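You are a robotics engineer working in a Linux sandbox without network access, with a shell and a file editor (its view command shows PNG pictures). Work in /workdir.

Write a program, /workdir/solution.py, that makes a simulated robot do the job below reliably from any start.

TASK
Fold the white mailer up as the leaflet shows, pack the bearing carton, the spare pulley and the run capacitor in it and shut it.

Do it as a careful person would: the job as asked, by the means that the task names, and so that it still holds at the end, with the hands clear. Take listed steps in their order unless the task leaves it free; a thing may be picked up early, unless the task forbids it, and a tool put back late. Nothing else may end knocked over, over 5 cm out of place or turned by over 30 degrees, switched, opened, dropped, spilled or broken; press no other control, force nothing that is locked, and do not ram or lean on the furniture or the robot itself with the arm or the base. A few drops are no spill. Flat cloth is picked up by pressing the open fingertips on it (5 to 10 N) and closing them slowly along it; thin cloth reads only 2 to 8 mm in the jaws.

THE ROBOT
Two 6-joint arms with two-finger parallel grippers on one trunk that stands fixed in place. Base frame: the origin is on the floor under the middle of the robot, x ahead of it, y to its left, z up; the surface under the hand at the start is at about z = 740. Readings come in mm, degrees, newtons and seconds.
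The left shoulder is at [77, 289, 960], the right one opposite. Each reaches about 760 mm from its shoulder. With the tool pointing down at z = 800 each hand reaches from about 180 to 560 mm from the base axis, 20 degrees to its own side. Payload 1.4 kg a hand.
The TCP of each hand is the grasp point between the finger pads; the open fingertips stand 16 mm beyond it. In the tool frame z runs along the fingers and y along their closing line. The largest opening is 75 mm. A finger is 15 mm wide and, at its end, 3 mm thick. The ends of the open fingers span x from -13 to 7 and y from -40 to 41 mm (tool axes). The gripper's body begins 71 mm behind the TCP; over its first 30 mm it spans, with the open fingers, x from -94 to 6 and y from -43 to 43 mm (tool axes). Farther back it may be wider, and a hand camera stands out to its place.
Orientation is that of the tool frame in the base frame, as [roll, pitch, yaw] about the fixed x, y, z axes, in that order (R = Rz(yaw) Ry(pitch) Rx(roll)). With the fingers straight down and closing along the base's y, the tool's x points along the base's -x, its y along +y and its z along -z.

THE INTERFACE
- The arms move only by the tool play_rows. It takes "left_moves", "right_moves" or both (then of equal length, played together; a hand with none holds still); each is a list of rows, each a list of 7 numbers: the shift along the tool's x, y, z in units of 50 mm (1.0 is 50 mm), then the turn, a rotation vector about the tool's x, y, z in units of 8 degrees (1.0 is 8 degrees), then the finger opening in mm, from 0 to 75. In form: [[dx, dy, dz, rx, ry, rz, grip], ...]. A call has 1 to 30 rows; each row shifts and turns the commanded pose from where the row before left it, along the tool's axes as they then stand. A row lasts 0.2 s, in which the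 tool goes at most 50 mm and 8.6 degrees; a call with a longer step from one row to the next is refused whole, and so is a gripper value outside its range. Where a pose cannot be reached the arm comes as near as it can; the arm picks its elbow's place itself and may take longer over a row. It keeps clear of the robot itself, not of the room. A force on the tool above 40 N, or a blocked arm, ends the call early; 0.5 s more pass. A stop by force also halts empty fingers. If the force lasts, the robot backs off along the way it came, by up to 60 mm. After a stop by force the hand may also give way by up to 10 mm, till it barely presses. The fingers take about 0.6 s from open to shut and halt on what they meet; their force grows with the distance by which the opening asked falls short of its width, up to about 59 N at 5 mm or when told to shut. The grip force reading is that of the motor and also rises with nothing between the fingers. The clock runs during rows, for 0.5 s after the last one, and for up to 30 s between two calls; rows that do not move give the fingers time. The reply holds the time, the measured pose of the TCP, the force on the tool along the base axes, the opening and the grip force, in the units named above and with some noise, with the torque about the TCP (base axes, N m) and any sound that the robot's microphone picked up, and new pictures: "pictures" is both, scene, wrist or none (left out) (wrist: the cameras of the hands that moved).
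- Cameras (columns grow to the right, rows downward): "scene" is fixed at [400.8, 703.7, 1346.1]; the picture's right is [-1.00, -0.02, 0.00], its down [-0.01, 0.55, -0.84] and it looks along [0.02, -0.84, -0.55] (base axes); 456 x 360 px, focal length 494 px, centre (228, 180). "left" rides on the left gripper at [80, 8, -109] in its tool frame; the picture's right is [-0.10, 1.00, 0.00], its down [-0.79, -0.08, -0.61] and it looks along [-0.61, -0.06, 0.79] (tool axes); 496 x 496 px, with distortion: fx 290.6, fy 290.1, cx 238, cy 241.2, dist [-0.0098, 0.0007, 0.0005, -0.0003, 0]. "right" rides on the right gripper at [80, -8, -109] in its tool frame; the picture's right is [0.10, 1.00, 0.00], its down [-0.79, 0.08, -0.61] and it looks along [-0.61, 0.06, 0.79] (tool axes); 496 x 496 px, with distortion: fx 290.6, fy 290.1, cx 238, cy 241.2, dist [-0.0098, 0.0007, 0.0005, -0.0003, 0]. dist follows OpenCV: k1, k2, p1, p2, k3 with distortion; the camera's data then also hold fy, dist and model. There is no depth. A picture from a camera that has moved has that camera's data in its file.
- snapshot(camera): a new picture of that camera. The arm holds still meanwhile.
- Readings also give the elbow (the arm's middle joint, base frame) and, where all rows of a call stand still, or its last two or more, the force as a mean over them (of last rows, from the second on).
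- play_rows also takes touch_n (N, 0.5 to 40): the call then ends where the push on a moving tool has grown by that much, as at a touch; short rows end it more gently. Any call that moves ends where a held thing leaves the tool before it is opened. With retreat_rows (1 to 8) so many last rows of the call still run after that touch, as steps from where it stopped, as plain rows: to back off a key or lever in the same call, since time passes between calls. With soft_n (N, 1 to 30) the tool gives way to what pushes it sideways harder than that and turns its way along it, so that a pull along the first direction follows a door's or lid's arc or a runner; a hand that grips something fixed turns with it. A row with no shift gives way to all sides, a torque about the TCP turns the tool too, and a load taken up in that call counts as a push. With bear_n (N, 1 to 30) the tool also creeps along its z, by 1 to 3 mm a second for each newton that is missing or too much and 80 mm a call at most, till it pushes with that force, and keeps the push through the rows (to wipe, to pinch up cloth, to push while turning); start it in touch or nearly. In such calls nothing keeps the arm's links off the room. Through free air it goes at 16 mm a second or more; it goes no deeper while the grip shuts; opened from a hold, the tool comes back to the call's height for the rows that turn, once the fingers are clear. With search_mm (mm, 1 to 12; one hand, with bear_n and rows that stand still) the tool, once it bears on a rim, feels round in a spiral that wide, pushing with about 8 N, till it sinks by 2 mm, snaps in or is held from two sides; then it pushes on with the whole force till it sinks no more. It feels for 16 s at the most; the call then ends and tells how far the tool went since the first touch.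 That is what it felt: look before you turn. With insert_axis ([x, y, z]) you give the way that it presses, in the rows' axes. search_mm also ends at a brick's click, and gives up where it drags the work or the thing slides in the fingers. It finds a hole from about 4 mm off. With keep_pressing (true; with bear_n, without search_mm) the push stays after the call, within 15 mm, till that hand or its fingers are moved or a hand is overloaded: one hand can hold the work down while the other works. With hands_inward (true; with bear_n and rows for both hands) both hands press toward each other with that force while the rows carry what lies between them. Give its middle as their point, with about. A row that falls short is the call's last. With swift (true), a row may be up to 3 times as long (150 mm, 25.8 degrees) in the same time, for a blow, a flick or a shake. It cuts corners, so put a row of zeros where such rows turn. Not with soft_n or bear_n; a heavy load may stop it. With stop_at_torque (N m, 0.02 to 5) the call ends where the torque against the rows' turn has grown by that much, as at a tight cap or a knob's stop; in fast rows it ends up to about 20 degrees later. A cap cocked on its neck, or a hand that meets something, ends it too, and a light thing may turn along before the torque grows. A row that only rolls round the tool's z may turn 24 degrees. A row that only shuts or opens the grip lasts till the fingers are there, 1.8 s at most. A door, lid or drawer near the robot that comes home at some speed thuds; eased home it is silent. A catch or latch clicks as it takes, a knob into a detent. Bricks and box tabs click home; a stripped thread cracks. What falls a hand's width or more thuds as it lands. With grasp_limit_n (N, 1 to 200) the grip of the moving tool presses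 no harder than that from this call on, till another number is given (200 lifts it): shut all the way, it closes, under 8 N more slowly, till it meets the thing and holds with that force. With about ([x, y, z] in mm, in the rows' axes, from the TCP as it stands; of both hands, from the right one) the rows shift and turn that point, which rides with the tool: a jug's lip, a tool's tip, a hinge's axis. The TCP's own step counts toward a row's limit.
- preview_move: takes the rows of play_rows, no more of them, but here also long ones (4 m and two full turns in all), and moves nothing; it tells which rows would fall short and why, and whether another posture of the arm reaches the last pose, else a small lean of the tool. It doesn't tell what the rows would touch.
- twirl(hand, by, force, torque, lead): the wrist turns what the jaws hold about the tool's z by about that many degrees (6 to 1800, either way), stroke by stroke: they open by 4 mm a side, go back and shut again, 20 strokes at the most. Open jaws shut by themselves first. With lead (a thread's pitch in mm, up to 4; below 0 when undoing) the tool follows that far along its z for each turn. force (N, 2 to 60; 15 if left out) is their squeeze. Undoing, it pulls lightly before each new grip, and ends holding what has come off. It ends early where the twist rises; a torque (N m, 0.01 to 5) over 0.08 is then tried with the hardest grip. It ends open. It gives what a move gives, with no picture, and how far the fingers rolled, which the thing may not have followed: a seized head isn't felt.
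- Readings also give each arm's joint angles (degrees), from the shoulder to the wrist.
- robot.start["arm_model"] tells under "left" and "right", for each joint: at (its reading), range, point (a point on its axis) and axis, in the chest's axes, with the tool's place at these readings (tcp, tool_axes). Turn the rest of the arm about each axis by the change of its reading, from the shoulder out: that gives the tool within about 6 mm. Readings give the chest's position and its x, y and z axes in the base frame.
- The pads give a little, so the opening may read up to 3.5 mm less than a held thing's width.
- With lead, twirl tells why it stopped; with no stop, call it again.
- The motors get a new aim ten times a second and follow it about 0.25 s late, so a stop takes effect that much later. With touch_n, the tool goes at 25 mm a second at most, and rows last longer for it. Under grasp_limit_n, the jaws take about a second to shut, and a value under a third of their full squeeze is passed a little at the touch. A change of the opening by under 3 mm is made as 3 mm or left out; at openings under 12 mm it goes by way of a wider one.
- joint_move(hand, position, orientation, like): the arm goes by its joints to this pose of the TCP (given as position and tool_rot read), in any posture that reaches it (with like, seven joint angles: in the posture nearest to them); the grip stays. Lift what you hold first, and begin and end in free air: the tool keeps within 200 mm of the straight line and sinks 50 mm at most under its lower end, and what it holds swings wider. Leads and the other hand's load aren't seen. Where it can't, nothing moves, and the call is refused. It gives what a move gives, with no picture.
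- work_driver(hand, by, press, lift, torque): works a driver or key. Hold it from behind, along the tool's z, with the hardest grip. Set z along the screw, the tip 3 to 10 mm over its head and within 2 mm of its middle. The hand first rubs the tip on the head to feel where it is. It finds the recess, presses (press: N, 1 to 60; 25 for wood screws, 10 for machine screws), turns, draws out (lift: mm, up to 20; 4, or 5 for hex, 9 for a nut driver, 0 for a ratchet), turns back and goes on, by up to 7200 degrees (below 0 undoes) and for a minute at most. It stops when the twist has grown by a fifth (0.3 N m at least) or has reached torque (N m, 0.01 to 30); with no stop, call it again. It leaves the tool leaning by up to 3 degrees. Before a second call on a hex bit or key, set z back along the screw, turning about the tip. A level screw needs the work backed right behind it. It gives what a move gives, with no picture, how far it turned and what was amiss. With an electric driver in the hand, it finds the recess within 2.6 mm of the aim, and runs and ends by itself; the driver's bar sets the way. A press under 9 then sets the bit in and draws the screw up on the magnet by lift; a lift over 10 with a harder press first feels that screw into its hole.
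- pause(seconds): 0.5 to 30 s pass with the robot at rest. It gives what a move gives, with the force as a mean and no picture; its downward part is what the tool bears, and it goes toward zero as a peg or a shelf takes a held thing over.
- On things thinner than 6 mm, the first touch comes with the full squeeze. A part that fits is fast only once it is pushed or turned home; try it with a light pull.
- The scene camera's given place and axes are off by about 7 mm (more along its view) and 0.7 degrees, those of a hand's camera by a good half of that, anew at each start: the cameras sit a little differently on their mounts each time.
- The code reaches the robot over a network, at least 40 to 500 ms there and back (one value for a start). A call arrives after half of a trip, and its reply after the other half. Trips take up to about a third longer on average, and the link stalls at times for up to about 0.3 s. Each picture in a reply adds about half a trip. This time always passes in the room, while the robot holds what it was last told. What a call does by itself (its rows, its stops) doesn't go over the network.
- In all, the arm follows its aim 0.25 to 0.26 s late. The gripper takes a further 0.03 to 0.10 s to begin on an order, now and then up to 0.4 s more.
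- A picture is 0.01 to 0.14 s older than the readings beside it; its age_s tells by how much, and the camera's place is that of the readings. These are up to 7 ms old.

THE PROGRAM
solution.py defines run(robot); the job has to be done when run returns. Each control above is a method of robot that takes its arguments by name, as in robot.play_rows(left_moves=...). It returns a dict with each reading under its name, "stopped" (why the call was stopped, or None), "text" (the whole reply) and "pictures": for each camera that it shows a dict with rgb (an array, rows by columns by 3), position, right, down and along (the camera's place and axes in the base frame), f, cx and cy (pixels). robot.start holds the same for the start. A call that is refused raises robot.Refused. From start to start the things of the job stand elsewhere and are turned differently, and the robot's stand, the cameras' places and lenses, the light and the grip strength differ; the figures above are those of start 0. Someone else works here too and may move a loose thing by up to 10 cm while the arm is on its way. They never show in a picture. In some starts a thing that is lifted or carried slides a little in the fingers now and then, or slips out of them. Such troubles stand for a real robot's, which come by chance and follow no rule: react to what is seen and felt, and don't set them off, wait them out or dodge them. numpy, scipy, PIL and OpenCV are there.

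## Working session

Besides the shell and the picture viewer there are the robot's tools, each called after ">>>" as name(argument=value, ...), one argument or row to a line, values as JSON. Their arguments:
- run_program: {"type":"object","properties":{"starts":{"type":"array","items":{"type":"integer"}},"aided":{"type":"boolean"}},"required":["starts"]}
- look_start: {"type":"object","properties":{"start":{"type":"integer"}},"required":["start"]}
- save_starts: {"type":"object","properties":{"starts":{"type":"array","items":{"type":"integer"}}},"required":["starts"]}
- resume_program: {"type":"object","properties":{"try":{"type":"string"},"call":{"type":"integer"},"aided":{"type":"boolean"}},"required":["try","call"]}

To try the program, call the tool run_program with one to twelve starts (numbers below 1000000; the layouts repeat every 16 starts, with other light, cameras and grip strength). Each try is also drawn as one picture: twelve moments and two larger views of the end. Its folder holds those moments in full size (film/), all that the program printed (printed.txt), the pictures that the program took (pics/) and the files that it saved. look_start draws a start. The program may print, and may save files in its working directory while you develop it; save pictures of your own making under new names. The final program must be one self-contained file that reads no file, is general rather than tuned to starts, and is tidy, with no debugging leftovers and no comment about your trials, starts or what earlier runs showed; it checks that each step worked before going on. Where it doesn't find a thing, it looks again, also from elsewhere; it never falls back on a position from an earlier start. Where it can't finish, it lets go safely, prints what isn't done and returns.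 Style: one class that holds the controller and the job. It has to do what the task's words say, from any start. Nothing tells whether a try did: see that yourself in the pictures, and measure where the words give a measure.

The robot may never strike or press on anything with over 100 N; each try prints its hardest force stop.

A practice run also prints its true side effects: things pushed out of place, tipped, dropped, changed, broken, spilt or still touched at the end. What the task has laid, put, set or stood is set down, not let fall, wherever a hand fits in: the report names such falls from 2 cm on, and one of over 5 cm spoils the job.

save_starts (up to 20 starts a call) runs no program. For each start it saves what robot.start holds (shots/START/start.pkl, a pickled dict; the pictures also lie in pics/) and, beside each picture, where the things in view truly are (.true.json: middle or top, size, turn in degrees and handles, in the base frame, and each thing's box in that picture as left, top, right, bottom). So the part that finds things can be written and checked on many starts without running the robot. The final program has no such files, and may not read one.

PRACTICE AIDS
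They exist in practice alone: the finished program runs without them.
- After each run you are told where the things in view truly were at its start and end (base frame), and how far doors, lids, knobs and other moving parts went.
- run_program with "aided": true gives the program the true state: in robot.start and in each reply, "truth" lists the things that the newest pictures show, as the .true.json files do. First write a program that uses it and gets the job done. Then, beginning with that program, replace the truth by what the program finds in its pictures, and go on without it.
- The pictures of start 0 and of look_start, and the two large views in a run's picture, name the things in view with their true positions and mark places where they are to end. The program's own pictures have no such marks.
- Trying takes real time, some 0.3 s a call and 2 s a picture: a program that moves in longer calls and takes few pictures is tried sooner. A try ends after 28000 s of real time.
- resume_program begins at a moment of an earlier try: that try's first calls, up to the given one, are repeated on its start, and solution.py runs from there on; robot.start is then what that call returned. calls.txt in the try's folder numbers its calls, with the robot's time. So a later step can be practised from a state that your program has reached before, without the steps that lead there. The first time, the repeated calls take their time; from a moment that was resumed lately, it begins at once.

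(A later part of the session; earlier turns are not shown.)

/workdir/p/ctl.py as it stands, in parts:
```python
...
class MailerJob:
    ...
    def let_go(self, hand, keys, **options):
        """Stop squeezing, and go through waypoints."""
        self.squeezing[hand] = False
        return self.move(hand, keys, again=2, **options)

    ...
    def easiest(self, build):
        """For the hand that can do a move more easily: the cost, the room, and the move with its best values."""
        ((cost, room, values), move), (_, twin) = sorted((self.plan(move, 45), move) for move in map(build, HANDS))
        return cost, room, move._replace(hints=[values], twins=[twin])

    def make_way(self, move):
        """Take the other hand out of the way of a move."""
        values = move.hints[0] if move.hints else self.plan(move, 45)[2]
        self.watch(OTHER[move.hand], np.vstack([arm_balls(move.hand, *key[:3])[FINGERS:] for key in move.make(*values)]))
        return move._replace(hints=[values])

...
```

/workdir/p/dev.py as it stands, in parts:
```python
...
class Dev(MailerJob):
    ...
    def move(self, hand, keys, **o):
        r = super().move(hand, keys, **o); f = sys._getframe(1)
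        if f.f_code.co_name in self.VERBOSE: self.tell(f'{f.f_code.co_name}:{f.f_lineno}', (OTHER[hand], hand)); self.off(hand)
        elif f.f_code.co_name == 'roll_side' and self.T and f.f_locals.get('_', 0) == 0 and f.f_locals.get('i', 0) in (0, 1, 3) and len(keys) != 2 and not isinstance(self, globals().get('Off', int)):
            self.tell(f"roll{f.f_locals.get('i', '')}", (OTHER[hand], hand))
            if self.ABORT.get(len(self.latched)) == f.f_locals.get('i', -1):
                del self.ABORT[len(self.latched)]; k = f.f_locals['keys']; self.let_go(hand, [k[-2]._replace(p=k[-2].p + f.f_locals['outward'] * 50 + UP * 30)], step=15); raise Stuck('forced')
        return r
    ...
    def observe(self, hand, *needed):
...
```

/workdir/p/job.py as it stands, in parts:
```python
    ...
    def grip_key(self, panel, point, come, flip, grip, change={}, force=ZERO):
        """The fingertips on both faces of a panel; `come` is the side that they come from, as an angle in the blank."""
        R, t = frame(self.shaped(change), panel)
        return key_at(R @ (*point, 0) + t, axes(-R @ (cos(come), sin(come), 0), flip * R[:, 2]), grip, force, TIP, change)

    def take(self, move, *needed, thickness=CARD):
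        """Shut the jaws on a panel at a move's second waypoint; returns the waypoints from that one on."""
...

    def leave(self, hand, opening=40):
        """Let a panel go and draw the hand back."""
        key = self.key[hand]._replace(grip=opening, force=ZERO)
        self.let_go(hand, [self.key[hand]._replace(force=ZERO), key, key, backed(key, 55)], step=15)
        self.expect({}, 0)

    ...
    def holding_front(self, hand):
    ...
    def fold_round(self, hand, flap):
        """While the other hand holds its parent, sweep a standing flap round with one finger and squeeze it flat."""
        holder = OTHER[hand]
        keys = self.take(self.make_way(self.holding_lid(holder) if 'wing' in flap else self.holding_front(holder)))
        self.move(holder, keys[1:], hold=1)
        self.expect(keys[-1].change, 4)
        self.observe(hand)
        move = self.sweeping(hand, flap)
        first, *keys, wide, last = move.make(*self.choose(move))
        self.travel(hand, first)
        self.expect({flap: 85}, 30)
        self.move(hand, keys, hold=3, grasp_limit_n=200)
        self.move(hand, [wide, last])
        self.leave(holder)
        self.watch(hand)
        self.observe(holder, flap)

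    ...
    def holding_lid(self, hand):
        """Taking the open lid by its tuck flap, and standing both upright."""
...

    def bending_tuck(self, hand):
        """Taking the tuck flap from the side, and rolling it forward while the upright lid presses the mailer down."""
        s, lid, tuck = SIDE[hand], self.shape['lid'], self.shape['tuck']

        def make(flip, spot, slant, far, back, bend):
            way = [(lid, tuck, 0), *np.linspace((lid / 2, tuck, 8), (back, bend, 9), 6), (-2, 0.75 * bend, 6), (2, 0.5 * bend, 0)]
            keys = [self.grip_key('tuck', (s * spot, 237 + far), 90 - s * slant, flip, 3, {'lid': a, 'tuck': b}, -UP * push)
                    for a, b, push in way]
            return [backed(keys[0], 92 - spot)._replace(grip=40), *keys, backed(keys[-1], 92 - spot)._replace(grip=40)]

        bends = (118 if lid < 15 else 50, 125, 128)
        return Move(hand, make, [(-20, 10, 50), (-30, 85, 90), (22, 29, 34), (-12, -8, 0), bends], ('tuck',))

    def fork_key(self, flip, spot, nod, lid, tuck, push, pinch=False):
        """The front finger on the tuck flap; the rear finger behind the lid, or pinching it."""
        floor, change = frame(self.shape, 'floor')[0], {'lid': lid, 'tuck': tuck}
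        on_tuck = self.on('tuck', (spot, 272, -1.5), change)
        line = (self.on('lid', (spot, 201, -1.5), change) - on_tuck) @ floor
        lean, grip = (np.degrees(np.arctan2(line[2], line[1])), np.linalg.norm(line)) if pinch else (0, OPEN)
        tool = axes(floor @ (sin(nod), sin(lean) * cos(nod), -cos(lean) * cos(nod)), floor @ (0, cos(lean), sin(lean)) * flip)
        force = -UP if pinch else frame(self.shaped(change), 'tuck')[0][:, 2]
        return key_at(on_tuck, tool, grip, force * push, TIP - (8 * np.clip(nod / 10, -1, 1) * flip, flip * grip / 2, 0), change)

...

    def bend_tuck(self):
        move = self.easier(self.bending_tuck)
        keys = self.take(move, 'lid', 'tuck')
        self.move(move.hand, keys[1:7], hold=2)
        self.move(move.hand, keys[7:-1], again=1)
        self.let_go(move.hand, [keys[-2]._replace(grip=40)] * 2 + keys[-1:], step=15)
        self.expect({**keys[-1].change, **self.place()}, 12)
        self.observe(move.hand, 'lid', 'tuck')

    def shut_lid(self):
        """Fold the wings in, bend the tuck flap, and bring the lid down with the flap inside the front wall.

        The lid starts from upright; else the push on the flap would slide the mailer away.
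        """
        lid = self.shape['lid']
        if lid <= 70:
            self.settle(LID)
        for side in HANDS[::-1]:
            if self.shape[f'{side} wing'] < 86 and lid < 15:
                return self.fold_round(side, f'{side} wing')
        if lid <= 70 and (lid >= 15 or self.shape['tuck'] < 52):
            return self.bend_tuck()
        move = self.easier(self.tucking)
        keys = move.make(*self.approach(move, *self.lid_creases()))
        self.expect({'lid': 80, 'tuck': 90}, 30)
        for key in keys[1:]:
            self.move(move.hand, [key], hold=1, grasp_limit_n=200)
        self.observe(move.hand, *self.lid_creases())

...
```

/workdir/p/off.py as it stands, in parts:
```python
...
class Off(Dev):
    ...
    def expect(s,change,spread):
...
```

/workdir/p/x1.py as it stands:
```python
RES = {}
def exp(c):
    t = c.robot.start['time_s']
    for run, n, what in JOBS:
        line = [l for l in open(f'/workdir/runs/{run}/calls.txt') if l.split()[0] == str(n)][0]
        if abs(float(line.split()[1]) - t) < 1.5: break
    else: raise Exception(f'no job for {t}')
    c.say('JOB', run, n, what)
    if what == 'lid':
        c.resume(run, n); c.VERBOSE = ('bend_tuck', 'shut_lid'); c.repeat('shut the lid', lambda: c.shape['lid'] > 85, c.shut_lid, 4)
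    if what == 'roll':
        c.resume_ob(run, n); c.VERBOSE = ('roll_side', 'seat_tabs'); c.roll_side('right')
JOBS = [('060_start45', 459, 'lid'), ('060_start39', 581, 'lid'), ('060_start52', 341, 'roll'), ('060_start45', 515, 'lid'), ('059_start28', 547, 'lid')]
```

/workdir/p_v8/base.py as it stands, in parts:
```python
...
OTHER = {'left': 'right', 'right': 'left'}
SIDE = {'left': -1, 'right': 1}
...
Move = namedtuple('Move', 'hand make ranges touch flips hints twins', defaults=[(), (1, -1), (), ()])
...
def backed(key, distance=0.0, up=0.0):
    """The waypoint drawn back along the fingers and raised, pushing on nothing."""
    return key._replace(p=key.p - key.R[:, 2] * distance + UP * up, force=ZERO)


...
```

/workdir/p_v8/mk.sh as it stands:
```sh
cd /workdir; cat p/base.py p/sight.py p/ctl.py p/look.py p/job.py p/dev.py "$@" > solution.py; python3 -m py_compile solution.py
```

>>> resume_program(
  try="060_start45",
  call=459,
  aided=true,
)

```text
start 45: the program ran to its end; ended at 1351 s after 89 calls; force stops 0; side effects: sk box flap is still touched; picture: runs/063_start45/film.png
truly, at the start (base frame, mm): white mailer middle [397.0, -221.0, 741.0], turned -166.0 degrees; bearing carton middle [508.0, 82.0, 749.0], turned 50.0 degrees; white mailer inside top [398.0, -225.0, 743.0], turned -166.0 degrees; spare pulley middle [631.0, 51.0, 749.0], turned 122.0 degrees; run capacitor middle [579.0, 144.0, 750.0], turned -42.0 degrees; white mailer right outer wall middle [275.0, -250.0, 741.0], turned to -0.0 degrees (shut 90.0, open 0.0); white mailer right front ear middle [263.0, -161.0, 741.0], turned to -0.0 degrees (shut 90.0, open 0.0); white mailer front wall middle [376.0, -133.0, 741.0], turned to 0.0 degrees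 (shut 90.0, open 0.0); white mailer right wall top middle [241.0, -258.0, 741.0], turned to 0.0 degrees (shut 90.0, open 0.0); white mailer right back ear middle [305.0, -335.0, 741.0], turned to 0.0 degrees (shut 90.0, open 0.0); white mailer back wall middle [418.0, -309.0, 741.0], turned to -0.0 degrees (shut 90.0, open 0.0); white mailer right inner wall middle [208.0, -266.0, 741.0], turned to 0.0 degrees (shut 90.0, open 0.0); white mailer left outer wall middle [518.0, -191.0, 741.0], turned to -0.0 degrees (shut 90.0, open 0.0); white mailer left front ear middle [489.0, -107.0, 741.0], turned to -0.0 degrees (shut 90.0, open 0.0); white mailer right lid wing middle [337.0, -421.0, 741.0], turned to 0.0 degrees (shut 90.0, open 0.0); white mailer lid middle [439.0, -395.0, 741.0], turned to -0.0 degrees (shut 90.0, open 0.0)
truly, at the end (base frame, mm): white mailer middle [480.0, -224.0, 741.0], turned -101.0 degrees; bearing carton middle [520.0, -185.0, 752.0], turned 79.0 degrees; white mailer inside top [484.0, -224.0, 743.0], turned -101.0 degrees; spare pulley middle [510.0, -244.0, 752.0], turned 24.0 degrees; white mailer tuck flap middle [470.0, -222.0, 925.0], turned to 28.8 degrees (shut 90.0, open 0.0); white mailer left lid wing middle [510.0, -146.0, 848.0], turned to 88.8 degrees (shut 90.0, open 0.0); white mailer lid middle [515.0, -231.0, 857.0], turned to 25.7 degrees (shut 90.0, open 0.0); white mailer left wall top middle [497.0, -135.0, 805.0], turned to 88.8 degrees (shut 90.0, open 0.0); white mailer left inner wall middle [496.0, -139.0, 774.0], turned to 90.6 degrees (shut 90.0, open 0.0); white mailer left outer wall middle [498.0, -132.0, 773.0], turned to 89.6 degrees (shut 90.0, open 0.0); white mailer right lid wing middle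 [478.0, -307.0, 848.0], turned to 90.8 degrees (shut 90.0, open 0.0); white mailer front wall middle [422.0, -212.0, 773.0], turned to 90.6 degrees (shut 90.0, open 0.0); white mailer back wall middle [538.0, -235.0, 773.0], turned to 88.9 degrees (shut 90.0, open 0.0); white mailer right wall top middle [462.0, -312.0, 804.0], turned to 92.5 degrees (shut 90.0, open 0.0); white mailer right inner wall middle [463.0, -308.0, 773.0], turned to 86.8 degrees (shut 90.0, open 0.0); white mailer right front ear middle [430.0, -306.0, 771.0], turned to 89.5 degrees (shut 90.0, open 0.0)
truly, parts that move: white mailer right outer wall turns from 90 (shut) to 0 (open) degrees: -0 at the start, -0 to 89.6 on the way, 89.6 at the end; white mailer right front ear turns from 90 (shut) to 0 (open) degrees: -0 at the start, -0 to 89.5 on the way, 89.5 at the end; white mailer front wall turns from 90 (shut) to 0 (open) degrees: 0 at the start, 0 to 90.7 on the way, 90.6 at the end; white mailer right wall top turns from 90 (shut) to 0 (open) degrees: 0 at the start, 0 to 93.2 on the way, 92.5 at the end; white mailer right back ear turns from 90 (shut) to 0 (open) degrees: 0 at the start, 0 to 0 on the way, 0 at the end; white mailer back wall turns from 90 (shut) to 0 (open) degrees: -0 at the start, -0 to 91.1 on the way, 88.9 at the end; white mailer right inner wall turns from 90 (shut) to 0 (open) degrees: 0 at the start, 0 to 86.8 on the way, 86.8 at the end; white mailer left outer wall turns from 90 (shut) to 0 (open) degrees: -0 at the start, -0 to 90.4 on the way, 89.6 at the end
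```

```bash
cd /workdir && cat runs/063*/out.txt | cut -c1-200 | head -60
```

```text
JOB 060_start45 459 lid
== 459 shut the lid (0s)
  plan l bending_tuck q9 gap6 -1 [  6.  89.  32.  -9. 124.]
# 470 l 5 [ 397 -135  -97] front=90 back=90 lw=90 rw=91   
  T 477 bend_tuck:2067 [ 467 -154 -102] front=90 back=90 lid=43 tuck=68 {'lo': 0, 'front': 0, 'back': 0}
   at 477 [ -3.7  20.6 134.5] [ -3.7  21.4 132.4] turn [-5.6  2.4 -4.9] F [-0.9 -2.7  4.7] gap 2.3
  T 480 bend_tuck:2068 [ 453 -139  -95] front=90 back=91 lid=25 tuck=36 {'lo': 2, 'front': 0, 'back': 0}
   at 480 [ -9.   29.7 185. ] [ -9.   28.7 183.1] turn [-1.8  0.6  1.2] F [ 0.  -0.9  0.3] gap 2.1
# 488 l 4 [ 453 -139  -95] front=90 back=91 lid=22 tuck=36 lw=90 rw=91   g[2]
== 488 shut the lid (88s)
  SLIDE 488 [ 396. -135.  -96.]
  plan l sliding q31 gap-3 1 [-60. -32.]
# 496 l 4 [ 459 -154  -95] front=90 back=91 lid=22 tuck=38 lw=90 rw=91   
  plan l sliding q27 gap-3 1 [-60. -31.]
# 503 l 4 [ 463 -167  -96] front=90 back=90 lid=22 tuck=38 lw=90 rw=91   
  plan l sliding q24 gap-3 1 [-60. -31.]
# 510 l 4 [ 465 -180  -95] front=90 back=90 lid=22 tuck=38 lw=90 rw=91   
TROUBLE 510 shut the lid the mailer does not keep still 
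# 513 l 2 [ 465 -180  -95] front=90 back=90 lid=22 tuck=38 lw=90 rw=91   
== 513 shut the lid (183s)
  SLIDE 513 [ 396. -135.  -96.]
  plan l sliding q22 gap-2 1 [-60. -31.]
# 520 l 4 [ 469 -179  -97] front=90 back=89 lid=16 tuck=34 lw=87 rw=91 !! yaw:2  
TROUBLE 524 shut the lid the left hand did not catch the card 
# 532 l 4 [ 481 -221 -101] front=90 back=89 lid=18 tuck=36 lw=87 rw=91   g[0]
== 532 shut the lid (239s)
  SLIDE 532 [ 396. -135.  -96.]
  plan l bending_tuck q16 gap12 -1 [ 14.  50.  30.  -8. 112.]
# 536 l 2 [ 481 -221 -101] front=90 back=89 lid=18 tuck=36 lw=87 rw=91   
  T 542 bend_tuck:2067 [ 450 -213 -102] front=91 back=89 lid=82 tuck=74 {'lo': 48, 'ro': 48, 'front': 98, 'back': 0}
   at 542 [-15.9  40.1 131. ] [-16.   40.4 128.9] turn [-6.1  1.5 -0.9] F [-0.8 -2.5  6.8] gap 2.1
  T 545 bend_tuck:2068 [ 403 -201 -104] front=91 back=89 lid=35 tuck=44 {'lo': 20, 'front': 42, 'back': 0}
   at 545 [-14.8  32.6 190.9] [-14.8  31.5 189.1] turn [-0.2  0.3  0.2] F [-0.7 -1.1 -0.6] gap 2.1
# 548 l 2 [ 481 -218 -101] front=91 back=89 lid=26 tuck=29 lw=89 rw=91   g[2]
STUCK could not shut the lid: the left hand did not catch the card
END 548 278s, in calls 181s
```

```bash
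cd /workdir && cat p/look.py && cat p/off.py | head -120 && cat w/t26.py w/dryall.py
```

```text
    # ------------------------------------------------------------ looking

    def view(self, camera, spread, picture=None):
        """A new picture (or the given one) from a camera whose pose is known to within a spread."""
        if picture is None:
            self.call('snapshot', camera=camera)
            picture = self.reply['pictures'][camera]
        q, pose = None, self.scene
        if camera in HANDS:
            tool = camera_axes(picture) @ self.mount[camera][1].T
            q = joints(camera, picture['position'] - tool @ self.mount[camera][0], tool)[0]
            pose = camera_pose(camera, q, self.error[camera], self.mount[camera])
        balls = [arm_balls(hand, *self.here(hand)[:2], self.gap(hand)) for hand in HANDS]
        balls += [body_balls(hand, self.read_joints(hand)) for hand in HANDS]
        return make_view(camera, picture, q, *pose, spread, np.vstack(balls), self.tint[camera])

    def go_look(self, hand, target, pitch, side, roll=0, distance=330, heading=None, avoid=NOTHING):
        """Point the hand's camera at a target, about as given: leaning ahead and to the left, and rolled."""
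        if heading is None:
            heading = np.degrees(np.arctan2(*(target - SHOULDER[hand])[1::-1]))

        def make(flip, pitch, side, roll, distance):
            aimed = turn(UP * heading) @ turn(-EY * pitch) @ turn(EX * side) @ axes(-UP, EY)
            key = key_at(target - aimed[:, 2] * distance, aimed @ turn(UP * roll) @ turn(EY * 20), OPEN, at=CAMERA)
            return [key, backed(key, -25, -10)]

        ranges = [(pitch - 30, pitch, pitch + 40), (side - 25, side, side + 25), (roll - 60, roll, roll + 60),
                  (distance - 50, distance, distance + 120)]
        self.travel(hand, make(*self.choose(Move(hand, make, ranges, flips=(1,)), avoid))[0])

    def middle(self):
        return self.on('floor', (0, 25, 0))

    def watch(self, hand, avoid=NOTHING):
        """Take the hand out of the way, to its own side, and keep its camera on the mailer."""
        moved = self.watching[hand] is None or np.linalg.norm(self.watching[hand] - self.middle()) > 50
        if moved or self.clearance(hand, self.key[hand], avoid) < 12:
            try:
                self.go_look(hand, self.middle() + UP * 30, 15, SIDE[hand] * 45, 0, 500, 0, avoid)
            except Stuck:
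                self.go_look(hand, SHOULDER[hand] + (330, -SIDE[hand] * 30, -220), 0, 0, 0, 440, 0)
            self.watching[hand] = self.middle()

    def expect(self, change, spread):
        """Note what a move should have done to the mailer, and how far that may be off."""
        self.shape.update(change)
        self.doubt.update({name: max(spread * (0.35 if name == 'yaw' else 1), self.doubt[name]) for name in change})
        self.seen_from = dict.fromkeys(HANDS)

    def observe(self, hand, *needed):
        """Look at the mailer, if need be from several sides, until its place and the named creases are known."""
        other = 'scene' if self.squeezing[OTHER[hand]] else OTHER[hand]
        views = [self.view(hand, (0.6, 0.15)), self.view(other, (2.5, 0.4))]
        fixed = [f'{side} {part}' for side in self.latched for part in SIDE_PARTS]
        least = {**{name: 1 if name in fixed or abs(self.shape[name]) < 3 else 2.4 for name in CREASES}, 'x': 7, 'y': 7, 'yaw': 2.5}
        spread = {name: max(self.doubt[name], least.get(name, 0.01)) for name in FLAT}
        for attempt, (pitch, side) in enumerate([(30, 0), (20, 35 * SIDE[hand]), (20, -30 * SIDE[hand]), (0, 0)]):
            fit = recognise(views, self.shape, spread, fixed)
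            known = all(fit.doubt[name] < {'yaw': 0.8}.get(name, 3.2) and name not in fit.lost for name in (*PLACE, *needed))
            surprising = any(abs(fit.shape[name] - self.shape[name]) > 2.5 * spread[name] + 4 for name in (*PLACE, *CREASES))
            known &= attempt > 1 or not (surprising or fit.found < 0.55 or fit.shape['tipped'] != self.shape['tipped'])
            if fit.found > (0.42 if surprising else 0.35) and (known or attempt == 3):
                self.shape, self.doubt = {**fit.shape, 'tilt': 0.0}, fit.doubt
                self.seen_from[hand] = self.key[hand]
                self.follow_parts(fit.views)
                return fit.views
            if attempt < 3:
                self.go_look(hand, self.middle() + UP * 30, pitch, side, 0, 330 if fit.found > 0.55 else 420)
                views = [self.view(hand, (0.6, 0.15)), *views[:3]]
        raise Stuck('the mailer is not recognised')

    def approach(self, move, *needed):
        """Go to the first waypoint of a move and make sure of the mailer from there; returns the move's values."""
        hand = move.hand
        for _ in range(3):
            values = self.choose(move)
            first, second = move.make(*values)[:2]
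            self.travel(hand, first)
            seen = self.seen_from[hand]
            if seen is None or np.linalg.norm(seen.p - first.p) > 60 or any(self.doubt[name] > 3.2 for name in needed):
                self.observe(hand, *needed)
            keys = move.make(*values)
            if np.linalg.norm(keys[1].p - second.p) < 12 and np.linalg.norm(turn_of(keys[1].R.T @ second.R)) < 10:
                if np.linalg.norm(keys[0].p - self.key[hand].p) > 3:
                    self.travel(hand, keys[0])
                return values
        raise Stuck('the mailer does not keep still')

    def note_part(self, part, centre, yaw, *_):
        """Note where a part lies, unless another is known to lie there; of turns that look alike, keep to the known one."""
        if part in self.blocks:
            alike = np.diff(PARTS[part].turns)[0]
            yaw -= alike * np.round((yaw - turn_of(self.blocks[part][1])[2]) / alike)
        if all(np.linalg.norm(self.blocks[other][0] - centre) > 28 for other in PARTS if other in self.blocks and other != part):
            self.blocks[part] = centre, turn(UP * yaw), PARTS[part].half

    def follow_parts(self, views):
        """Bring the places of the parts up to date; one that is not seen where it lay is forgotten, and looked for."""
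        masks = [part_mask(view, self.shape) for view in views]
        for part in PARTS:
            if part in self.blocks and part not in self.packed:
                quality, weight, centre, yaw = fit_part(views, masks, self.shape, part, self.blocks[part][0])
                rivals = (fit_part(views, masks, self.shape, other, centre)[0] for other in PARTS if other != part)
                if weight > 0.45 and (quality < 0.7 or quality < max(rivals)):
                    del self.blocks[part]
                elif weight > 0.3 and quality > 0.78:
                    self.note_part(part, centre, yaw)
        missing = [part for part in PARTS if part not in self.blocks and part not in self.packed]
        if missing:
            for part, pose in find_parts(views, self.shape, self.room, missing).items():
                self.note_part(part, *pose)

    def search(self):
        """Look over the table and into the mailer for the parts whose places are not known."""
        room = self.room
        looks = [(room.origin + room.R @ (x, room.front + y, 0), 27) for x, y in ((-270, 230), (-430, 300), (150, 150))]
        for target, pitch in (looks[0], (self.on('floor', ZERO), 0), *looks[1:]):
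            if all(part in self.blocks or part in self.packed for part in PARTS):
                return
            if pitch == 0 and len(self.latched) > 1:
                self.packed |= set(self.look_inside()) - set(self.blocks)
            else:
                self.follow_parts(self.look_over(target, pitch + self.random.uniform(-7, 7), self.random.uniform(-15, 15)))

    def look_inside(self):
        return parts_inside(self.look_over(self.on('floor', ZERO), 0, self.random.uniform(-8, 8))[0], self.shape)

    def look_over(self, target, pitch, side):
        """Pictures of a place on the table, from the nearer hand and from the fixed camera."""
        hand = min(HANDS, key=lambda hand: np.linalg.norm(target - SHOULDER[hand]))
        self.watch(OTHER[hand])
        self.go_look(hand, target, pitch, side, 0, 330 + 2.5 * pitch)
        return [self.view(hand, (1, 0.2)), self.view('scene', (2.5, 0.4))]

    def find_blank(self):
        """Find the flat mailer anywhere in reach."""
        views = [self.view(camera, (8, 3), picture) for camera, picture in self.robot.start['pictures'].items()]
        anywhere = {**FLAT, 'x': 370, 'y': -100, 'yaw': -90}, {**dict.fromkeys(FLAT, 0.01), 'x': 130, 'y': 150, 'yaw': 100}
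        for hand, y in (('right', -200), ('left', 150), ('right', 0), (None, 0)):
            fits = sorted((locate([view], *anywhere) for view in views), key=lambda fit: -fit.score)
            if fits[0].found > 0.65 and fits[0].score > 35:
                self.shape = fits[0].shape
                self.note_room([fit for fit in fits if fit.found > 0.55 and fit.score > 15])
                return
            if hand:
                self.go_look(hand, np.array([400, y, TABLE]), 20, 0, 0, 420)
                views = [self.view(hand, (8, 3)), self.view('scene', (8, 3))]
        raise Stuck('the mailer is nowhere to be seen')

    def sight(self, camera, fits):
        """Add a picture of the flat mailer to the fits, if it shows enough of it."""
        view = self.view(camera, (7, 0.7) if camera == 'scene' else (8, 3))
        for spread in (16, 50):
            fit = locate([view], self.shape, {**dict.fromkeys(FLAT, 0.01), 'x': spread, 'y': spread, 'yaw': spread / 4})
            if fit.found > 0.6 and fit.score > 15:
                self.tint[camera] += np.median(view.warmth[(card_mask(fit.views[0], fit.shape) > 0) & (view.card > 0.5)]) / 2
                view.strengths.clear()
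                fits.append(fit)
                self.shape = fit.shape if spread > 16 else self.shape
                return

    def survey(self):
        """Look at the flat mailer from many postures: that tells the arms' errors, and shows the table and the parts."""
        self.find_blank()
        for _ in range(3):
            fits = []
            self.watch('left')
            for hand in ('right', 'left'):
                for pitch, side, roll in SURVEY:
                    try:
                        self.go_look(hand, self.middle(), pitch, side, roll, 280)
                    except Stuck:
                        continue
                    self.sight(hand, fits)
                if fits:
                    self.note_room(fits)
                self.watch(hand)
            for camera in (*HANDS, 'scene'):
                self.sight(camera, fits)
            errors, scene, shape, misses = calibrate([sighting(fit) for fit in fits], self.mount, self.scene, self.shape)
            cameras = [fit.views[0].camera for fit in fits]
            if min(map(cameras.count, HANDS)) > 4 and np.sort(misses)[-2] < 5:
                break
        else:
            raise Stuck('the arms cannot be calibrated')
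        self.error, self.scene, self.shape = errors, scene, shape
        self.key = {hand: self.here(hand) for hand in HANDS}
        self.note_room(fits)
        self.observe('left')
        self.search()

    def note_room(self, fits):
        """Find the free part of the table; what lies behind it and to its right counts as walls."""
        views, (floor, centre) = [copy(fit.views[0]) for fit in fits], frame(self.shape, 'floor')
        for view, fit in zip(views, fits):
            t, R = sighting(fit)[2:4]
            view.t, view.R = floor @ t + centre, floor @ R
        room = self.room = find_room(views, self.shape)
        for name, low, high in (('leaflet', (room.board - 10, room.back + 10, 0), (room.right, room.back + 200, 300)),
                                ('beside', (room.right + 5, room.front + 130, -300), (room.right + 600, room.back + 200, 280))):
            self.blocks[name] = room.origin + room.R @ np.add(low, high) / 2, room.R, np.subtract(high, low) / 2
import sys,os,time,glob
exec(''.join(open('/workdir/p/'+f).read() for f in('base.py','sight.py','ctl.py','look.py','job.py','dev.py')))
def truth(k):
    T={}
    for f in glob.glob(f'/workdir/shots/{k}/**/*.true.json',recursive=True): T.update(things(json.load(open(f))))
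    return T
def start(k): return pickle.load(open(f'/workdir/shots/{k}/start.pkl','rb'))
class Off(Dev):
    """runs the planners without a robot: moves are taken as done"""
    def __init__(s,k,quiet=False,routes=True):
        s.quiet=quiet; s.routes=routes; s.n=0; s.t0=time.time(); s.seen=[]; s.rooms=[]; s.notes=[]; s.plans=[]; s.arrows=[]; s.T={}; s.pics=[]
        if isinstance(k,(str,dict)): s.load(k); s.reply={}; return
        MailerJob.__init__(s,SimpleNamespace(start=start(k))); T=truth(k); s.shape=true_shape(T,FLAT,(0,0,0)); s.shape.update(dict.fromkeys(CREASES,0.0))
        s.true_room(k,T)
        for n in PARTS: s.note_part(n,np.r_[T[n]['centre'][:2],TABLE+PARTS[n].half[2]],T[n]['yaw'])
        for h in HANDS: s.watch(h)
    def true_room(s,k,T):
        r=Room(*pickle.load(open('/workdir/w/rooms.pkl','rb'))[k]); r=r._replace(right=min(r.right,r.left+975))
        global find_room
        old=find_room; find_room=lambda *a: r; s.note_room([]); find_room=old
    def say(s,*a):
        if not s.quiet: print(*a)
    def keep(s): pass
    def trouble(s,what,t): s.say('TROUBLE',what,t); s.notes.append(f'TROUBLE {what}: {t}')
    def here(s,hand,grip=None): return s.key[hand] if grip is None else MailerJob.here(s,hand,grip)
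    def play(s,hand,path,again=0,**o):
        s.key[hand]=path[-1]; s.watching[hand]=None; s.n+=1+len(path)//31; return True
    def route(s,hand,goal): return super().route(hand,goal) if s.routes else [goal._replace(force=ZERO,change={},touch=())]
    def squeeze(s,hand,f):
        name=sys._getframe(1).f_code.co_name; s.n+=2
        g={'prise':63,'pick_up':2*PARTS[sys._getframe(1).f_locals.get('part','spare pulley')].half[0]-1.5,'seat_tabs':9,'carry':sys._getframe(1).f_locals.get('width',0)-1.5,'take':sys._getframe(1).f_locals.get('thickness',3)}.get(name,3)
        s.key[hand]=s.key[hand]._replace(grip=g); s.squeezing[hand]=True; s.clicks+=2; return g
    def gap(s,hand): return s.key[hand].grip
    def expect(s,change,spread):
        name=sys._getframe(1).f_code.co_name; change=dict(change)
        if name=='fold_lying':
            for f,a in change.items():
                if a>0: change[f]=(28 if a<27 else 62 if f=='front' else 81)
        if name=='bend_back': change['back']=0.59*sys._getframe(1).f_locals['keys'][-1].change['back']-14
        if name=='raise_front': change.update(front=86)
        if name=='slide':
            for t in np.linspace(0,1,12):
                sh={**s.shape,**{k:s.shape[k]+(change[k]-s.shape[k])*t for k in PLACE}}
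                for n in PARTS:
                    if n in s.blocks and panel_gaps(sh,s.blocks[n][0][None]).min()<28 and 'plough '+n not in s.notes: s.notes.append('plough '+n)
        if name=='fold_round': change={k:94 if 'wing' in k else 85 if 'ear' in k else v for k,v in change.items()}
        if name=='shut_lid': change['lid']=91
        if name=='bend_tuck': change['tuck']=0.59*(2*change['tuck']-10)-8.3
        super().expect(change,spread)
    def observe(s,hand,*needed):
        s.doubt=dict.fromkeys(FLAT,1.0); s.seen_from[hand]=s.key[hand]; s.n+=2; s.seen.append((dict(s.key),dict(s.shape)))
    def search(s): pass
    def all_inside(s): s.look_over(s.on('floor',ZERO),0,0); return True
    def view(s,*a): return None
    def look_over(s,*a): return MailerJob.look_over(s,*a)
    def slide(s,place): s.notes.append('slide'+str(np.round(place).astype(int).tolist()).replace(' ','')); s.plans.append(s.shaped(dict(zip(PLACE,place)))); return super().slide(place)
    def drag(s,part,goal,*x):
        a=s.blocks[part][0]; s.notes.append(f'drag {part[0]} {reach(a):.0f}>{reach(goal):.0f}'); s.arrows.append((a,goal)); h='' if s.free_lines(part,goal[None],0)[0] else 'HOP'; r=super().drag(part,goal,*x); s.notes[-1]+=h+('' if r else 'NO'); return r
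    def why(s,move,values):
        hand=move.hand
        for k in move.make(*values):
            b=arm_balls(hand,k.p,k.R,k.grip); P,r=b[:,:3],b[:,3]; card=panel_gaps(s.shaped(k.change),P)-r; t=P[:,2]-r-TABLE; touch=(*move.touch,*k.touch)
            for n in touch:
                if n=='table' or n in INDEX: (t if n=='table' else card[INDEX[n]])[:FINGERS]=99
            i,j=np.unravel_index(card.argmin(),card.shape); q,room=s.aim(hand,k); o=s.arm(OTHER[hand])
            G={f'{short(list(PANELS)[i])}/b{j-FINGERS}':card.min(),'table':t.min(),'plank':(block_gaps(P,*PLANK)-r).min()-8,'arm':(cdist(P,o[:,:3])-r[:,None]-o[:,3]).min()-25,**{n[:4]:(block_gaps(P,*B)-r).min() for n,B in s.blocks.items() if n not in touch}}
            if room<3 or min(G.values())<3: print('    ',q.round(),f'room {room:.0f}',{n:round(g) for n,g in G.items() if g<6})
    def choose(s,move,avoid=NOTHING):
        name=move.make.__qualname__.split('.')[1]; other=np.vstack([s.arm(OTHER[move.hand]),avoid]); best=s.plan(move,other=other)
        if best[1]<2: best=min(best,s.plan(move,300,other))
        if name=='go_look' and best[1]<0 and len(avoid): s.notes.append('farpark'); raise Stuck('park')
        if name!='go_look' or best[1]<0: s.rooms.append((move.hand[0]+':'+name,round(best[1])))
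        if name!='go_look': s.say('  plan',move.hand[0],name,np.array(best[:2]),best[2][0],np.array(best[2][1:]))
        if best[1]<1 and not s.quiet: s.why(move,best[2])
        if best[1]<0 and name!='go_look':
            if move.touch: s.cramped.append((move,s.spot()))
            raise Stuck('no room '+name)
        return best[2]
def draw(scenes,views=((-60,30),(30,25)),size=330,f='/workdir/w/v.png',scale=0.62):
    ims=[]
    for keys,shape in scenes:
      for az,el in views:
        im=np.full((size,size,3),235,'u1'); az=az+shape['yaw']; d=np.array([cos(el)*cos(az),cos(el)*sin(az),sin(el)]); r=unit(cross(UP,d)); u=cross(d,r); c=np.array([shape['x'],shape['y'],830])
        pr=lambda P:np.c_[(P-c)@r*scale+size/2,-(P-c)@u*scale+size/2]; L=[]
        for n,P in PANELS.items():
            R,t=frame(shape,n); W=np.c_[P.outline,np.zeros(len(P.outline))]@R.T+t; L.append(((W.mean(0)-c)@d-(500 if W[:,2].max()<750 else 0),'p',W,int(170+70*abs(R[:,2]@unit([.3,.5,.8])))))
        for h,k in keys.items():
            for i,b in enumerate(arm_balls(h,k.p,k.R,k.grip)): L.append(((b[:3]-c)@d,'b',b,(200,60,60) if i==FINGERS+11 else (70,70,160) if h=='left' else (60,130,60)))
        for _,t,W,col in sorted(L,key=lambda x:x[0]):
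            if t=='p': Q=pr(W).round().astype('i4'); cv2.fillPoly(im,[Q],(col,col,col-25)); cv2.polylines(im,[Q],True,(90,60,20),1)
            else: q=tuple(pr(W[None,:3])[0].round().astype(int).tolist()); cv2.circle(im,q,max(1,int(W[3]*scale)),col,-1); cv2.circle(im,q,max(1,int(W[3]*scale)),(20,20,20),1)
        ims.append(im)
    mosaic(ims,4,f)
def mosaic(ims,k=3,f='/workdir/w/v.png'):
    k=min(k,len(ims)); ims=list(ims)
    while len(ims)%k: ims.append(ims[0]*0)
    cv2.imwrite(f,np.vstack([np.hstack(ims[i:i+k]) for i in range(0,len(ims),k)])[...,::-1])
def plan_view(c,shapes=(),label='',sc=0.27,extra=()):
    im=np.full((int(1000*sc),int(1450*sc),3),255,'u1'); pr=lambda P:np.c_[(650-np.atleast_2d(P)[:,1])*sc,(900-np.atleast_2d(P)[:,0])*sc].round().astype('i4'); r=c.room
    rect=lambda o,R,x0,x1,y0,y1:pr(o+np.array([(x0,y0,0),(x1,y0,0),(x1,y1,0),(x0,y1,0)])@R.T)
    cv2.fillPoly(im,[rect(r.origin,r.R,r.left,r.right,r.front,r.back)],(240,220,180))
    for n,(o,R,h) in c.blocks.items(): cv2.fillPoly(im,[rect(o,R,-h[0],h[0],-h[1],h[1])],{'l':(200,200,200),'s':(60,60,60),'r':(0,150,0)}.get(n[0],(0,0,255) if n in PARTS else (170,190,255)))
    for sh,col in zip([c.shape,*shapes],[(120,120,120),(255,0,0),(0,160,0)]):
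        for n,P in PANELS.items(): R,t=frame(sh,n); cv2.polylines(im,[pr(P.outline@R[:,:2].T+t)],True,col,1)
    for h in HANDS: cv2.circle(im,tuple(pr(SHOULDER[h])[0].tolist()),4,(0,0,0),-1); cv2.circle(im,tuple(pr(SHOULDER[h])[0].tolist()),int(520*sc),(150,150,255),1)
    for a,b in extra: cv2.arrowedLine(im,tuple(pr(a)[0].tolist()),tuple(pr(b)[0].tolist()),(200,0,200),1)
    cv2.putText(im,label,(3,14),0,0.45,(0,0,0),1); cv2.rectangle(im,(0,0),(im.shape[1]-1,im.shape[0]-1),(0,0,0)); return im
def overlay(view,shape,k=1.3):
    im=view.lens['rgb'].copy(); im[view.robot<400]=im[view.robot<400]//2+np.array([60,0,60],'u1'); im=cv2.resize(im,None,fx=k,fy=k); e=edges(shape,view)
    for p,f in zip(e.pixel,e.faint): cv2.circle(im,tuple(np.rint((p+.5)*k-.5).astype(int).tolist()),1,(0,90,255) if f else (255,0,0),-1)
    if view.camera!='scene': im=im[::-1,::-1][int(100*k):]
    return cv2.resize(np.ascontiguousarray(im),(int(496*k),int(396*k)))
def view_of(p):
    balls=[arm_balls(h,*p['arms'][h][:3]) for h in HANDS]+[body_balls(h,p['arms'][h][3]) for h in HANDS]
    return make_view(p['camera'],p['lens'],p['q'],p['t'],p['R'],p['spread'],np.vstack(balls),p['tint'])
exec(open('/workdir/p/off.py').read())
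c=Off(f'/workdir/runs/{sys.argv[1]}/st{sys.argv[2]}.pkl',False,True); c0=Off(f'/workdir/runs/{sys.argv[1]}/st{sys.argv[2]}.pkl',True); c.random=np.random.default_rng(0)
try: c.work()
except Stuck as e: print('STUCK',e)
print(c.notes); mosaic([plan_view(c0,c.plans[:2],'',0.6,extra=c.arrows)],1)
exec(open('/workdir/p/off.py').read())
from multiprocessing import Pool
def one(k):
    c=Off(k,True,'r' in sys.argv[2:]); c0=Off(k,True,False); end='ok'
    try: c.work()
    except Stuck as e: end='STUCK '+str(e)
    except Exception: end=traceback.format_exc()[-400:]
    print(k,end,c.n,' '.join(c.notes),'|',' '.join(f'{n}{r}' for n,r in c.rooms if r<3),flush=True)
    return plan_view(c0,c.plans[:2],str(k),extra=c.arrows)
with Pool(2) as p: mosaic(p.map(one,eval(sys.argv[1]),1),4)
```

```bash
cd /workdir && python3 - <<'E'
s=open('p/job.py').read()
old=s[s.index('    def bending_tuck'):s.index('    def fork_key')]
new='''    def bending_tuck(self, hand):
        """Taking the tuck flap from the side, and rolling it forward while the lid leans back a little."""
        s, lid, tuck = SIDE[hand], self.shape['lid'], self.shape['tuck']

        def make(flip, spot, slant, far, back, bend):
            way = [*np.linspace((lid, tuck), (back, bend), 7), (back, 0.75 * bend), (0, 0.5 * bend)]
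            keys = [self.grip_key('tuck', (s * spot, 237 + far), 90 - s * slant, flip, 3, {'lid': a, 'tuck': b}) for a, b in way]
            return [backed(keys[0], 92 - spot)._replace(grip=40), *keys, backed(keys[-1], 92 - spot)._replace(grip=40)]

        backs = -14 - max(lid, 0), -10 - max(lid, 0), 0
        return Move(hand, make, [(-20, 10, 50), (-30, 85, 90), (22, 29, 34), backs, (118, 128, 130)], ('tuck',))

'''
s=s.replace(old,new)
old=s[s.index('    def bend_tuck'):s.index('    def shut_lid')]
new='''    def bend_tuck(self):
        """Overbend the tuck flap while the other hand holds the mailer, so that the lid's crease does not give way instead."""
        hand = self.easiest(self.bending_tuck)[2].hand
        self.hold(self.holding_front(OTHER[hand]))
        keys = self.take(self.bending_tuck(hand), 'lid', 'tuck')
        self.move(hand, keys[1:7], hold=2)
        self.move(hand, keys[7:-1], again=1)
        self.let_go(hand, [keys[-2]._replace(grip=40)] * 2 + keys[-1:], step=15)
        self.leave(OTHER[hand])
        self.expect(keys[-1].change, 12)
        self.observe(hand, 'lid', 'tuck')

'''
s=s.replace(old,new)
s=s.replace('''        keys = self.take(self.make_way(self.holding_lid(holder) if 'wing' in flap else self.holding_front(holder)))
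        self.move(holder, keys[1:], hold=1)
        self.expect(keys[-1].change, 4)
''','''        self.hold(self.holding_lid(holder) if 'wing' in flap else self.holding_front(holder))
''')
s=s.replace('''    def leave(self, hand, opening=40):''','''    def hold(self, move):
        """Take a panel, and keep it as a move's last waypoint has it while the other hand works."""
        keys = self.take(self.make_way(move))
        self.move(move.hand, keys[1:], hold=1)
        self.expect(keys[-1].change, 4)

    def leave(self, hand, opening=40):''')
s=s.replace("if lid <= 70 and (lid >= 15 or self.shape['tuck'] < 52):","if lid < 30 and (lid >= 15 or self.shape['tuck'] < 52):")
open('p/job.py','w').write(s)
E
python3 w/t26.py 060_start45 459 | head -30;  sh p/mk.sh p/x1.py
```

```text
== 460 shut the lid (0s)
  plan r holding_front [ 1.  15.3] -1 [47.7 27.1]
  plan l bending_tuck [39.6  9.8] -1 [  5.9  90.   31.2 -12.4 125.8]
== 479 shut the lid (3s)
  plan r tucking [8.6 6.7] -1 [  1.  -19.8]
[]
```

>>> resume_program(
  try="060_start45",
  call=459,
  aided=true,
)

```text
start 45: the program ran to its end; ended at 1347 s after 121 calls; force stops 0; side effects: none; picture: runs/064_start45/film.png
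truly, at the start (base frame, mm): white mailer middle [397.0, -221.0, 741.0], turned -166.0 degrees; bearing carton middle [508.0, 82.0, 749.0], turned 50.0 degrees; white mailer inside top [398.0, -225.0, 743.0], turned -166.0 degrees; spare pulley middle [631.0, 51.0, 749.0], turned 122.0 degrees; run capacitor middle [579.0, 144.0, 750.0], turned -42.0 degrees; white mailer right outer wall middle [275.0, -250.0, 741.0], turned to -0.0 degrees (shut 90.0, open 0.0); white mailer right front ear middle [263.0, -161.0, 741.0], turned to -0.0 degrees (shut 90.0, open 0.0); white mailer front wall middle [376.0, -133.0, 741.0], turned to 0.0 degrees (shut 90.0, open 0.0); white mailer right wall top middle [241.0, -258.0, 741.0], turned to 0.0 degrees (shut 90.0, open 0.0); white mailer right back ear middle [305.0, -335.0, 741.0], turned to 0.0 degrees (shut 90.0, open 0.0); white mailer back wall middle [418.0, -309.0, 741.0], turned to -0.0 degrees (shut 90.0, open 0.0); white mailer right inner wall middle [208.0, -266.0, 741.0], turned to 0.0 degrees (shut 90.0, open 0.0); white mailer left outer wall middle [518.0, -191.0, 741.0], turned to -0.0 degrees (shut 90.0, open 0.0); white mailer left front ear middle [489.0, -107.0, 741.0], turned to -0.0 degrees (shut 90.0, open 0.0); white mailer right lid wing middle [337.0, -421.0, 741.0], turned to 0.0 degrees (shut 90.0, open 0.0); white mailer lid middle [439.0, -395.0, 741.0], turned to -0.0 degrees (shut 90.0, open 0.0)
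truly, at the end (base frame, mm): white mailer lid middle [396.0, -148.0, 802.0], turned to 91.1 degrees (shut 90.0, open 0.0); white mailer front wall middle [337.0, -138.0, 773.0], turned to 89.2 degrees (shut 90.0, open 0.0); white mailer tuck flap middle [340.0, -138.0, 772.0], turned to 88.5 degrees (shut 90.0, open 0.0); white mailer right wall top middle [380.0, -237.0, 805.0], turned to 90.0 degrees (shut 90.0, open 0.0); white mailer left wall top middle [411.0, -59.0, 805.0], turned to 89.5 degrees (shut 90.0, open 0.0); white mailer right inner wall middle [381.0, -233.0, 774.0], turned to 89.3 degrees (shut 90.0, open 0.0); white mailer right outer wall middle [379.0, -240.0, 773.0], turned to 89.6 degrees (shut 90.0, open 0.0); white mailer left lid wing middle [410.0, -67.0, 779.0], turned to 89.7 degrees (shut 90.0, open 0.0); white mailer back wall middle [453.0, -158.0, 773.0], turned to 91.2 degrees (shut 90.0, open 0.0); white mailer left inner wall middle [410.0, -63.0, 774.0], turned to 89.8 degrees (shut 90.0, open 0.0); white mailer left outer wall middle [412.0, -56.0, 773.0], turned to 89.6 degrees (shut 90.0, open 0.0); leaflet middle [662.0, -463.0, 883.0], turned -134.0 degrees
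truly, parts that move: white mailer right outer wall turns from 90 (shut) to 0 (open) degrees: -0 at the start, -0 to 89.6 on the way, 89.6 at the end; white mailer right front ear turns from 90 (shut) to 0 (open) degrees: -0 at the start, -0 to 89.5 on the way, 89.5 at the end; white mailer front wall turns from 90 (shut) to 0 (open) degrees: 0 at the start, 0 to 89.5 on the way, 89.2 at the end; white mailer right wall top turns from 90 (shut) to 0 (open) degrees: 0 at the start, 0 to 93.2 on the way, 90 at the end; white mailer right back ear turns from 90 (shut) to 0 (open) degrees: 0 at the start, 0 to 0 on the way, 0 at the end; white mailer back wall turns from 90 (shut) to 0 (open) degrees: -0 at the start, -0 to 91.2 on the way, 91.2 at the end; white mailer right inner wall turns from 90 (shut) to 0 (open) degrees: 0 at the start, 0 to 89.3 on the way, 89.3 at the end; white mailer left outer wall turns from 90 (shut) to 0 (open) degrees: -0 at the start, -0 to 89.6 on the way, 89.6 at the end
```

```bash
cd /workdir && cat runs/064*/out.txt | cut -c1-200 | head -60
```

```text
JOB 060_start45 459 lid
== 459 shut the lid (0s)
  plan r holding_front q37 gap12 -1 [48. 25.]
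# 465 r 3 [ 397 -135  -97] front=90 back=90 lw=90 rw=91   
  plan l bending_tuck q10 gap6 -1 [  6.  90.  33. -13. 127.]
# 479 l 5 [ 393 -134  -97] front=88 back=90 lw=90 rw=91   g[2]
  T 486 bend_tuck:2072 [ 429 -160 -106] front=84 back=84 lid=31 tuck=77 {'ro': 4, 'front': 2, 'back': 4}
   at 486 [  7.   23.6 162. ] [  7.   24.2 159.6] turn [-8.7  1.3 -7.4] F [ -3.1 -10.5   8.6] gap 2.5
  T 489 bend_tuck:2073 [ 412 -142 -100] front=85 back=89 lid=12 tuck=52 {'ro': 2, 'front': 0, 'back': 2}
   at 489 [ -2.8  26.1 194.9] [ -2.8  25.2 193. ] turn [ 0.2  0.  -1.3] F [1.4 1.1 0.4] gap 2.1
# 498 l 4 [ 404 -138  -98] front=89 back=89 lid=11 tuck=42 lw=90 rw=91   g[2]
== 498 shut the lid (156s)
  plan r holding_front q32 gap6 -1 [39. 43.]
# 504 r 3 [ 404 -138  -98] front=89 back=89 lid=11 tuck=42 lw=90 rw=91   
  plan l bending_tuck q17 gap6 -1 [  6.  89.  30. -24. 126.]
# 514 l 3 [ 400 -137  -98] front=88 back=89 lid=11 tuck=42 lw=90 rw=91   g[2]
  plan l bending_tuck q8 gap4 -1 [  8.  74.  33. -25. 122.]
# 518 l 2 [ 399 -137  -98] front=88 back=89 lid=11 tuck=42 lw=90 rw=91   
  T 524 bend_tuck:2072 [ 430 -160 -105] front=84 back=84 lid=16 tuck=86 {'ro': 2, 'front': 2, 'back': 2}
   at 524 [  4.2  47.3 173.4] [  4.3  47.5 171.3] turn [-1.3 -0.8 -6.3] F [ -5.  -10.6   5.5] gap 2.1
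  T 527 bend_tuck:2073 [ 413 -146 -100] front=87 back=89 lid=8 tuck=53 {'lo': 2, 'ro': 2, 'front': 0, 'back': 4}
   at 527 [ -4.9  24.6 197.9] [ -4.9  23.6 196. ] turn [ 0.5 -0.4 -1.7] F [-0.6  0.2  0.2] gap 2.1
# 531 l 2 [ 405 -140  -99] front=89 back=90 lid=6 tuck=48 lw=90 rw=91 !! tuck:10  g[2]
== 531 shut the lid (274s)
  plan r tucking q7 gap5 -1 [  1. -16.]
# 536 r 2 [ 405 -140  -99] front=89 back=90 lid=6 tuck=48 lw=90 rw=91   
  T 540 shut_lid:2096 [ 405 -140  -99] front=89 back=90 lid=9 tuck=62 {'lo': 0, 'ro': 0, 'front': 0, 'back': 0}
   at 540 [  7.9  13.6 196. ] [  7.1  88.  193.6] turn [-1.9 -0.1  0.6] F [-0.1  0.8  2.3] gap 74.5
  T 543 shut_lid:2096 [ 405 -140  -99] front=89 back=90 lid=17 tuck=72 {'lo': 0, 'ro': 0, 'front': 0, 'back': 0}
   at 543 [  7.7  -6.8 180.1] [  7.1  67.7 176.7] turn [-2.6  0.1  0.4] F [-0.5 -0.4  3.1] gap 74.5
  T 546 shut_lid:2096 [ 405 -140  -99] front=89 back=90 lid=23 tuck=83 {'lo': 0, 'ro': 0, 'front': 0, 'back': 0}
   at 546 [  8.3 -17.2 166. ] [  7.8  57.5 162.7] turn [-2.5 -0.2  0.4] F [-0.7 -0.   3.9] gap 74.8
  T 549 shut_lid:2096 [ 405 -140  -99] front=89 back=90 lid=25 tuck=96 {'lo': 0, 'ro': 0, 'front': 0, 'back': 0}
   at 549 [  8.5 -17.2 156.4] [  8.   57.5 154. ] turn [-1.8 -0.1  0.4] F [-0.5 -1.3  3.6] gap 74.8
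  T 552 shut_lid:2096 [ 405 -140  -99] front=89 back=90 lid=25 tuck=108 {'lo': 0, 'ro': 0, 'front': 0, 'back': 0}
   at 552 [  9.2 -13.2 151.1] [  8.6  61.5 148.9] turn [-1.7 -0.2  0.4] F [-0.7 -2.1  5. ] gap 74.8
TXT 553 stopped in row 6 (right hand): the held thing left the tool; the commanded pose is now the measured one
  T 557 shut_lid:2096 [ 404 -140  -99] front=89 back=91 lid=22 tuck=117 {'lo': 0, 'ro': 0, 'front': 0, 'back': 0}
   at 557 [  8.9 -10.6 146.7] [  8.6  29.1 138.8] turn [ 0.6 -0.2  0.5] F [-0.3 -1.5  2.6] gap 40.5
  T 560 shut_lid:2096 [ 404 -140  -99] front=89 back=91 lid=47 tuck=119 {'lo': 0, 'ro': 0, 'front': 0, 'back': 0}
   at 560 [  9.5 -39.1 110. ] [  9.3   0.5 118.5] turn [-0.5 -0.2  0.2] F [-0.1 -0.3  4. ] gap 40.5
  T 563 shut_lid:2096 [ 404 -140  -99] front=89 back=91 lid=62 tuck=118 {'lo': 0, 'ro': 0, 'front': 0, 'back': 0}
   at 563 [ 10.2 -48.3  84.3] [  9.8 -11.4 101.6] turn [-1.  -0.2  0.6] F [ 0.1 -0.7  3.6] gap 40.7
  T 566 shut_lid:2096 [ 404 -140  -99] front=89 back=91 lid=74 tuck=117 {'lo': 0, 'ro': 0, 'front': 0, 'back': 0}
   at 566 [ 10.5 -51.2  64.3] [ 10.1 -17.7  87.4] turn [-0.7 -0.4  0.3] F [-0.2 -1.4  2.7] gap 40.7
  T 569 shut_lid:2096 [ 403 -140  -99] front=89 back=91 lid=70 tuck=103 {'lo': 0, 'ro': 0, 'front': 0, 'back': 0}
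   at 569 [  9.  -82.9  86.7] [ 9.2 -7.9 90.2] turn [ 2.6 -0.  -0.2] F [-0.2  1.4  2.9] gap 75.0
  T 572 shut_lid:2096 [ 402 -140  -99] front=89 back=91 lid=91 tuck=88 {'lo': 0, 'ro': 0, 'front': 0, 'back': 0}
   at 572 [  8.8 -89.   63.8] [  9.  -14.1  66.6] turn [ 2.2  0.1 -0.1] F [0.2 0.4 4.4] gap 75.0
  T 575 shut_lid:2096 [ 402 -140  -99] front=89 back=91 lid=91 tuck=88 {'lo': 0, 'ro': 0, 'front': 0, 'back': 0}
   at 575 [ 10.3 -90.   62.6] [ 10.5 -15.1  65.5] turn [ 2.2 -0.3 -0.2] F [-0.2 -0.3 13.8] gap 75.0
  T 578 shut_lid:2096 [ 397 -142 -100] front=89 back=91 lid=91 tuck=88 {'lo': 0, 'ro': 0, 'front': 0, 'back': 0}
   at 578 [  9.5 -98.7 141.6] [  9.5 -23.7 141.1] turn [-0.4 -0.1  0. ] F [-1.2 -0.1  0.5] gap 75.0
# 580 r 2 [ 397 -142 -100] front=89 back=91 lid=91 tuck=88 lw=90 rw=92   
END 580 345s, in calls 291s
```

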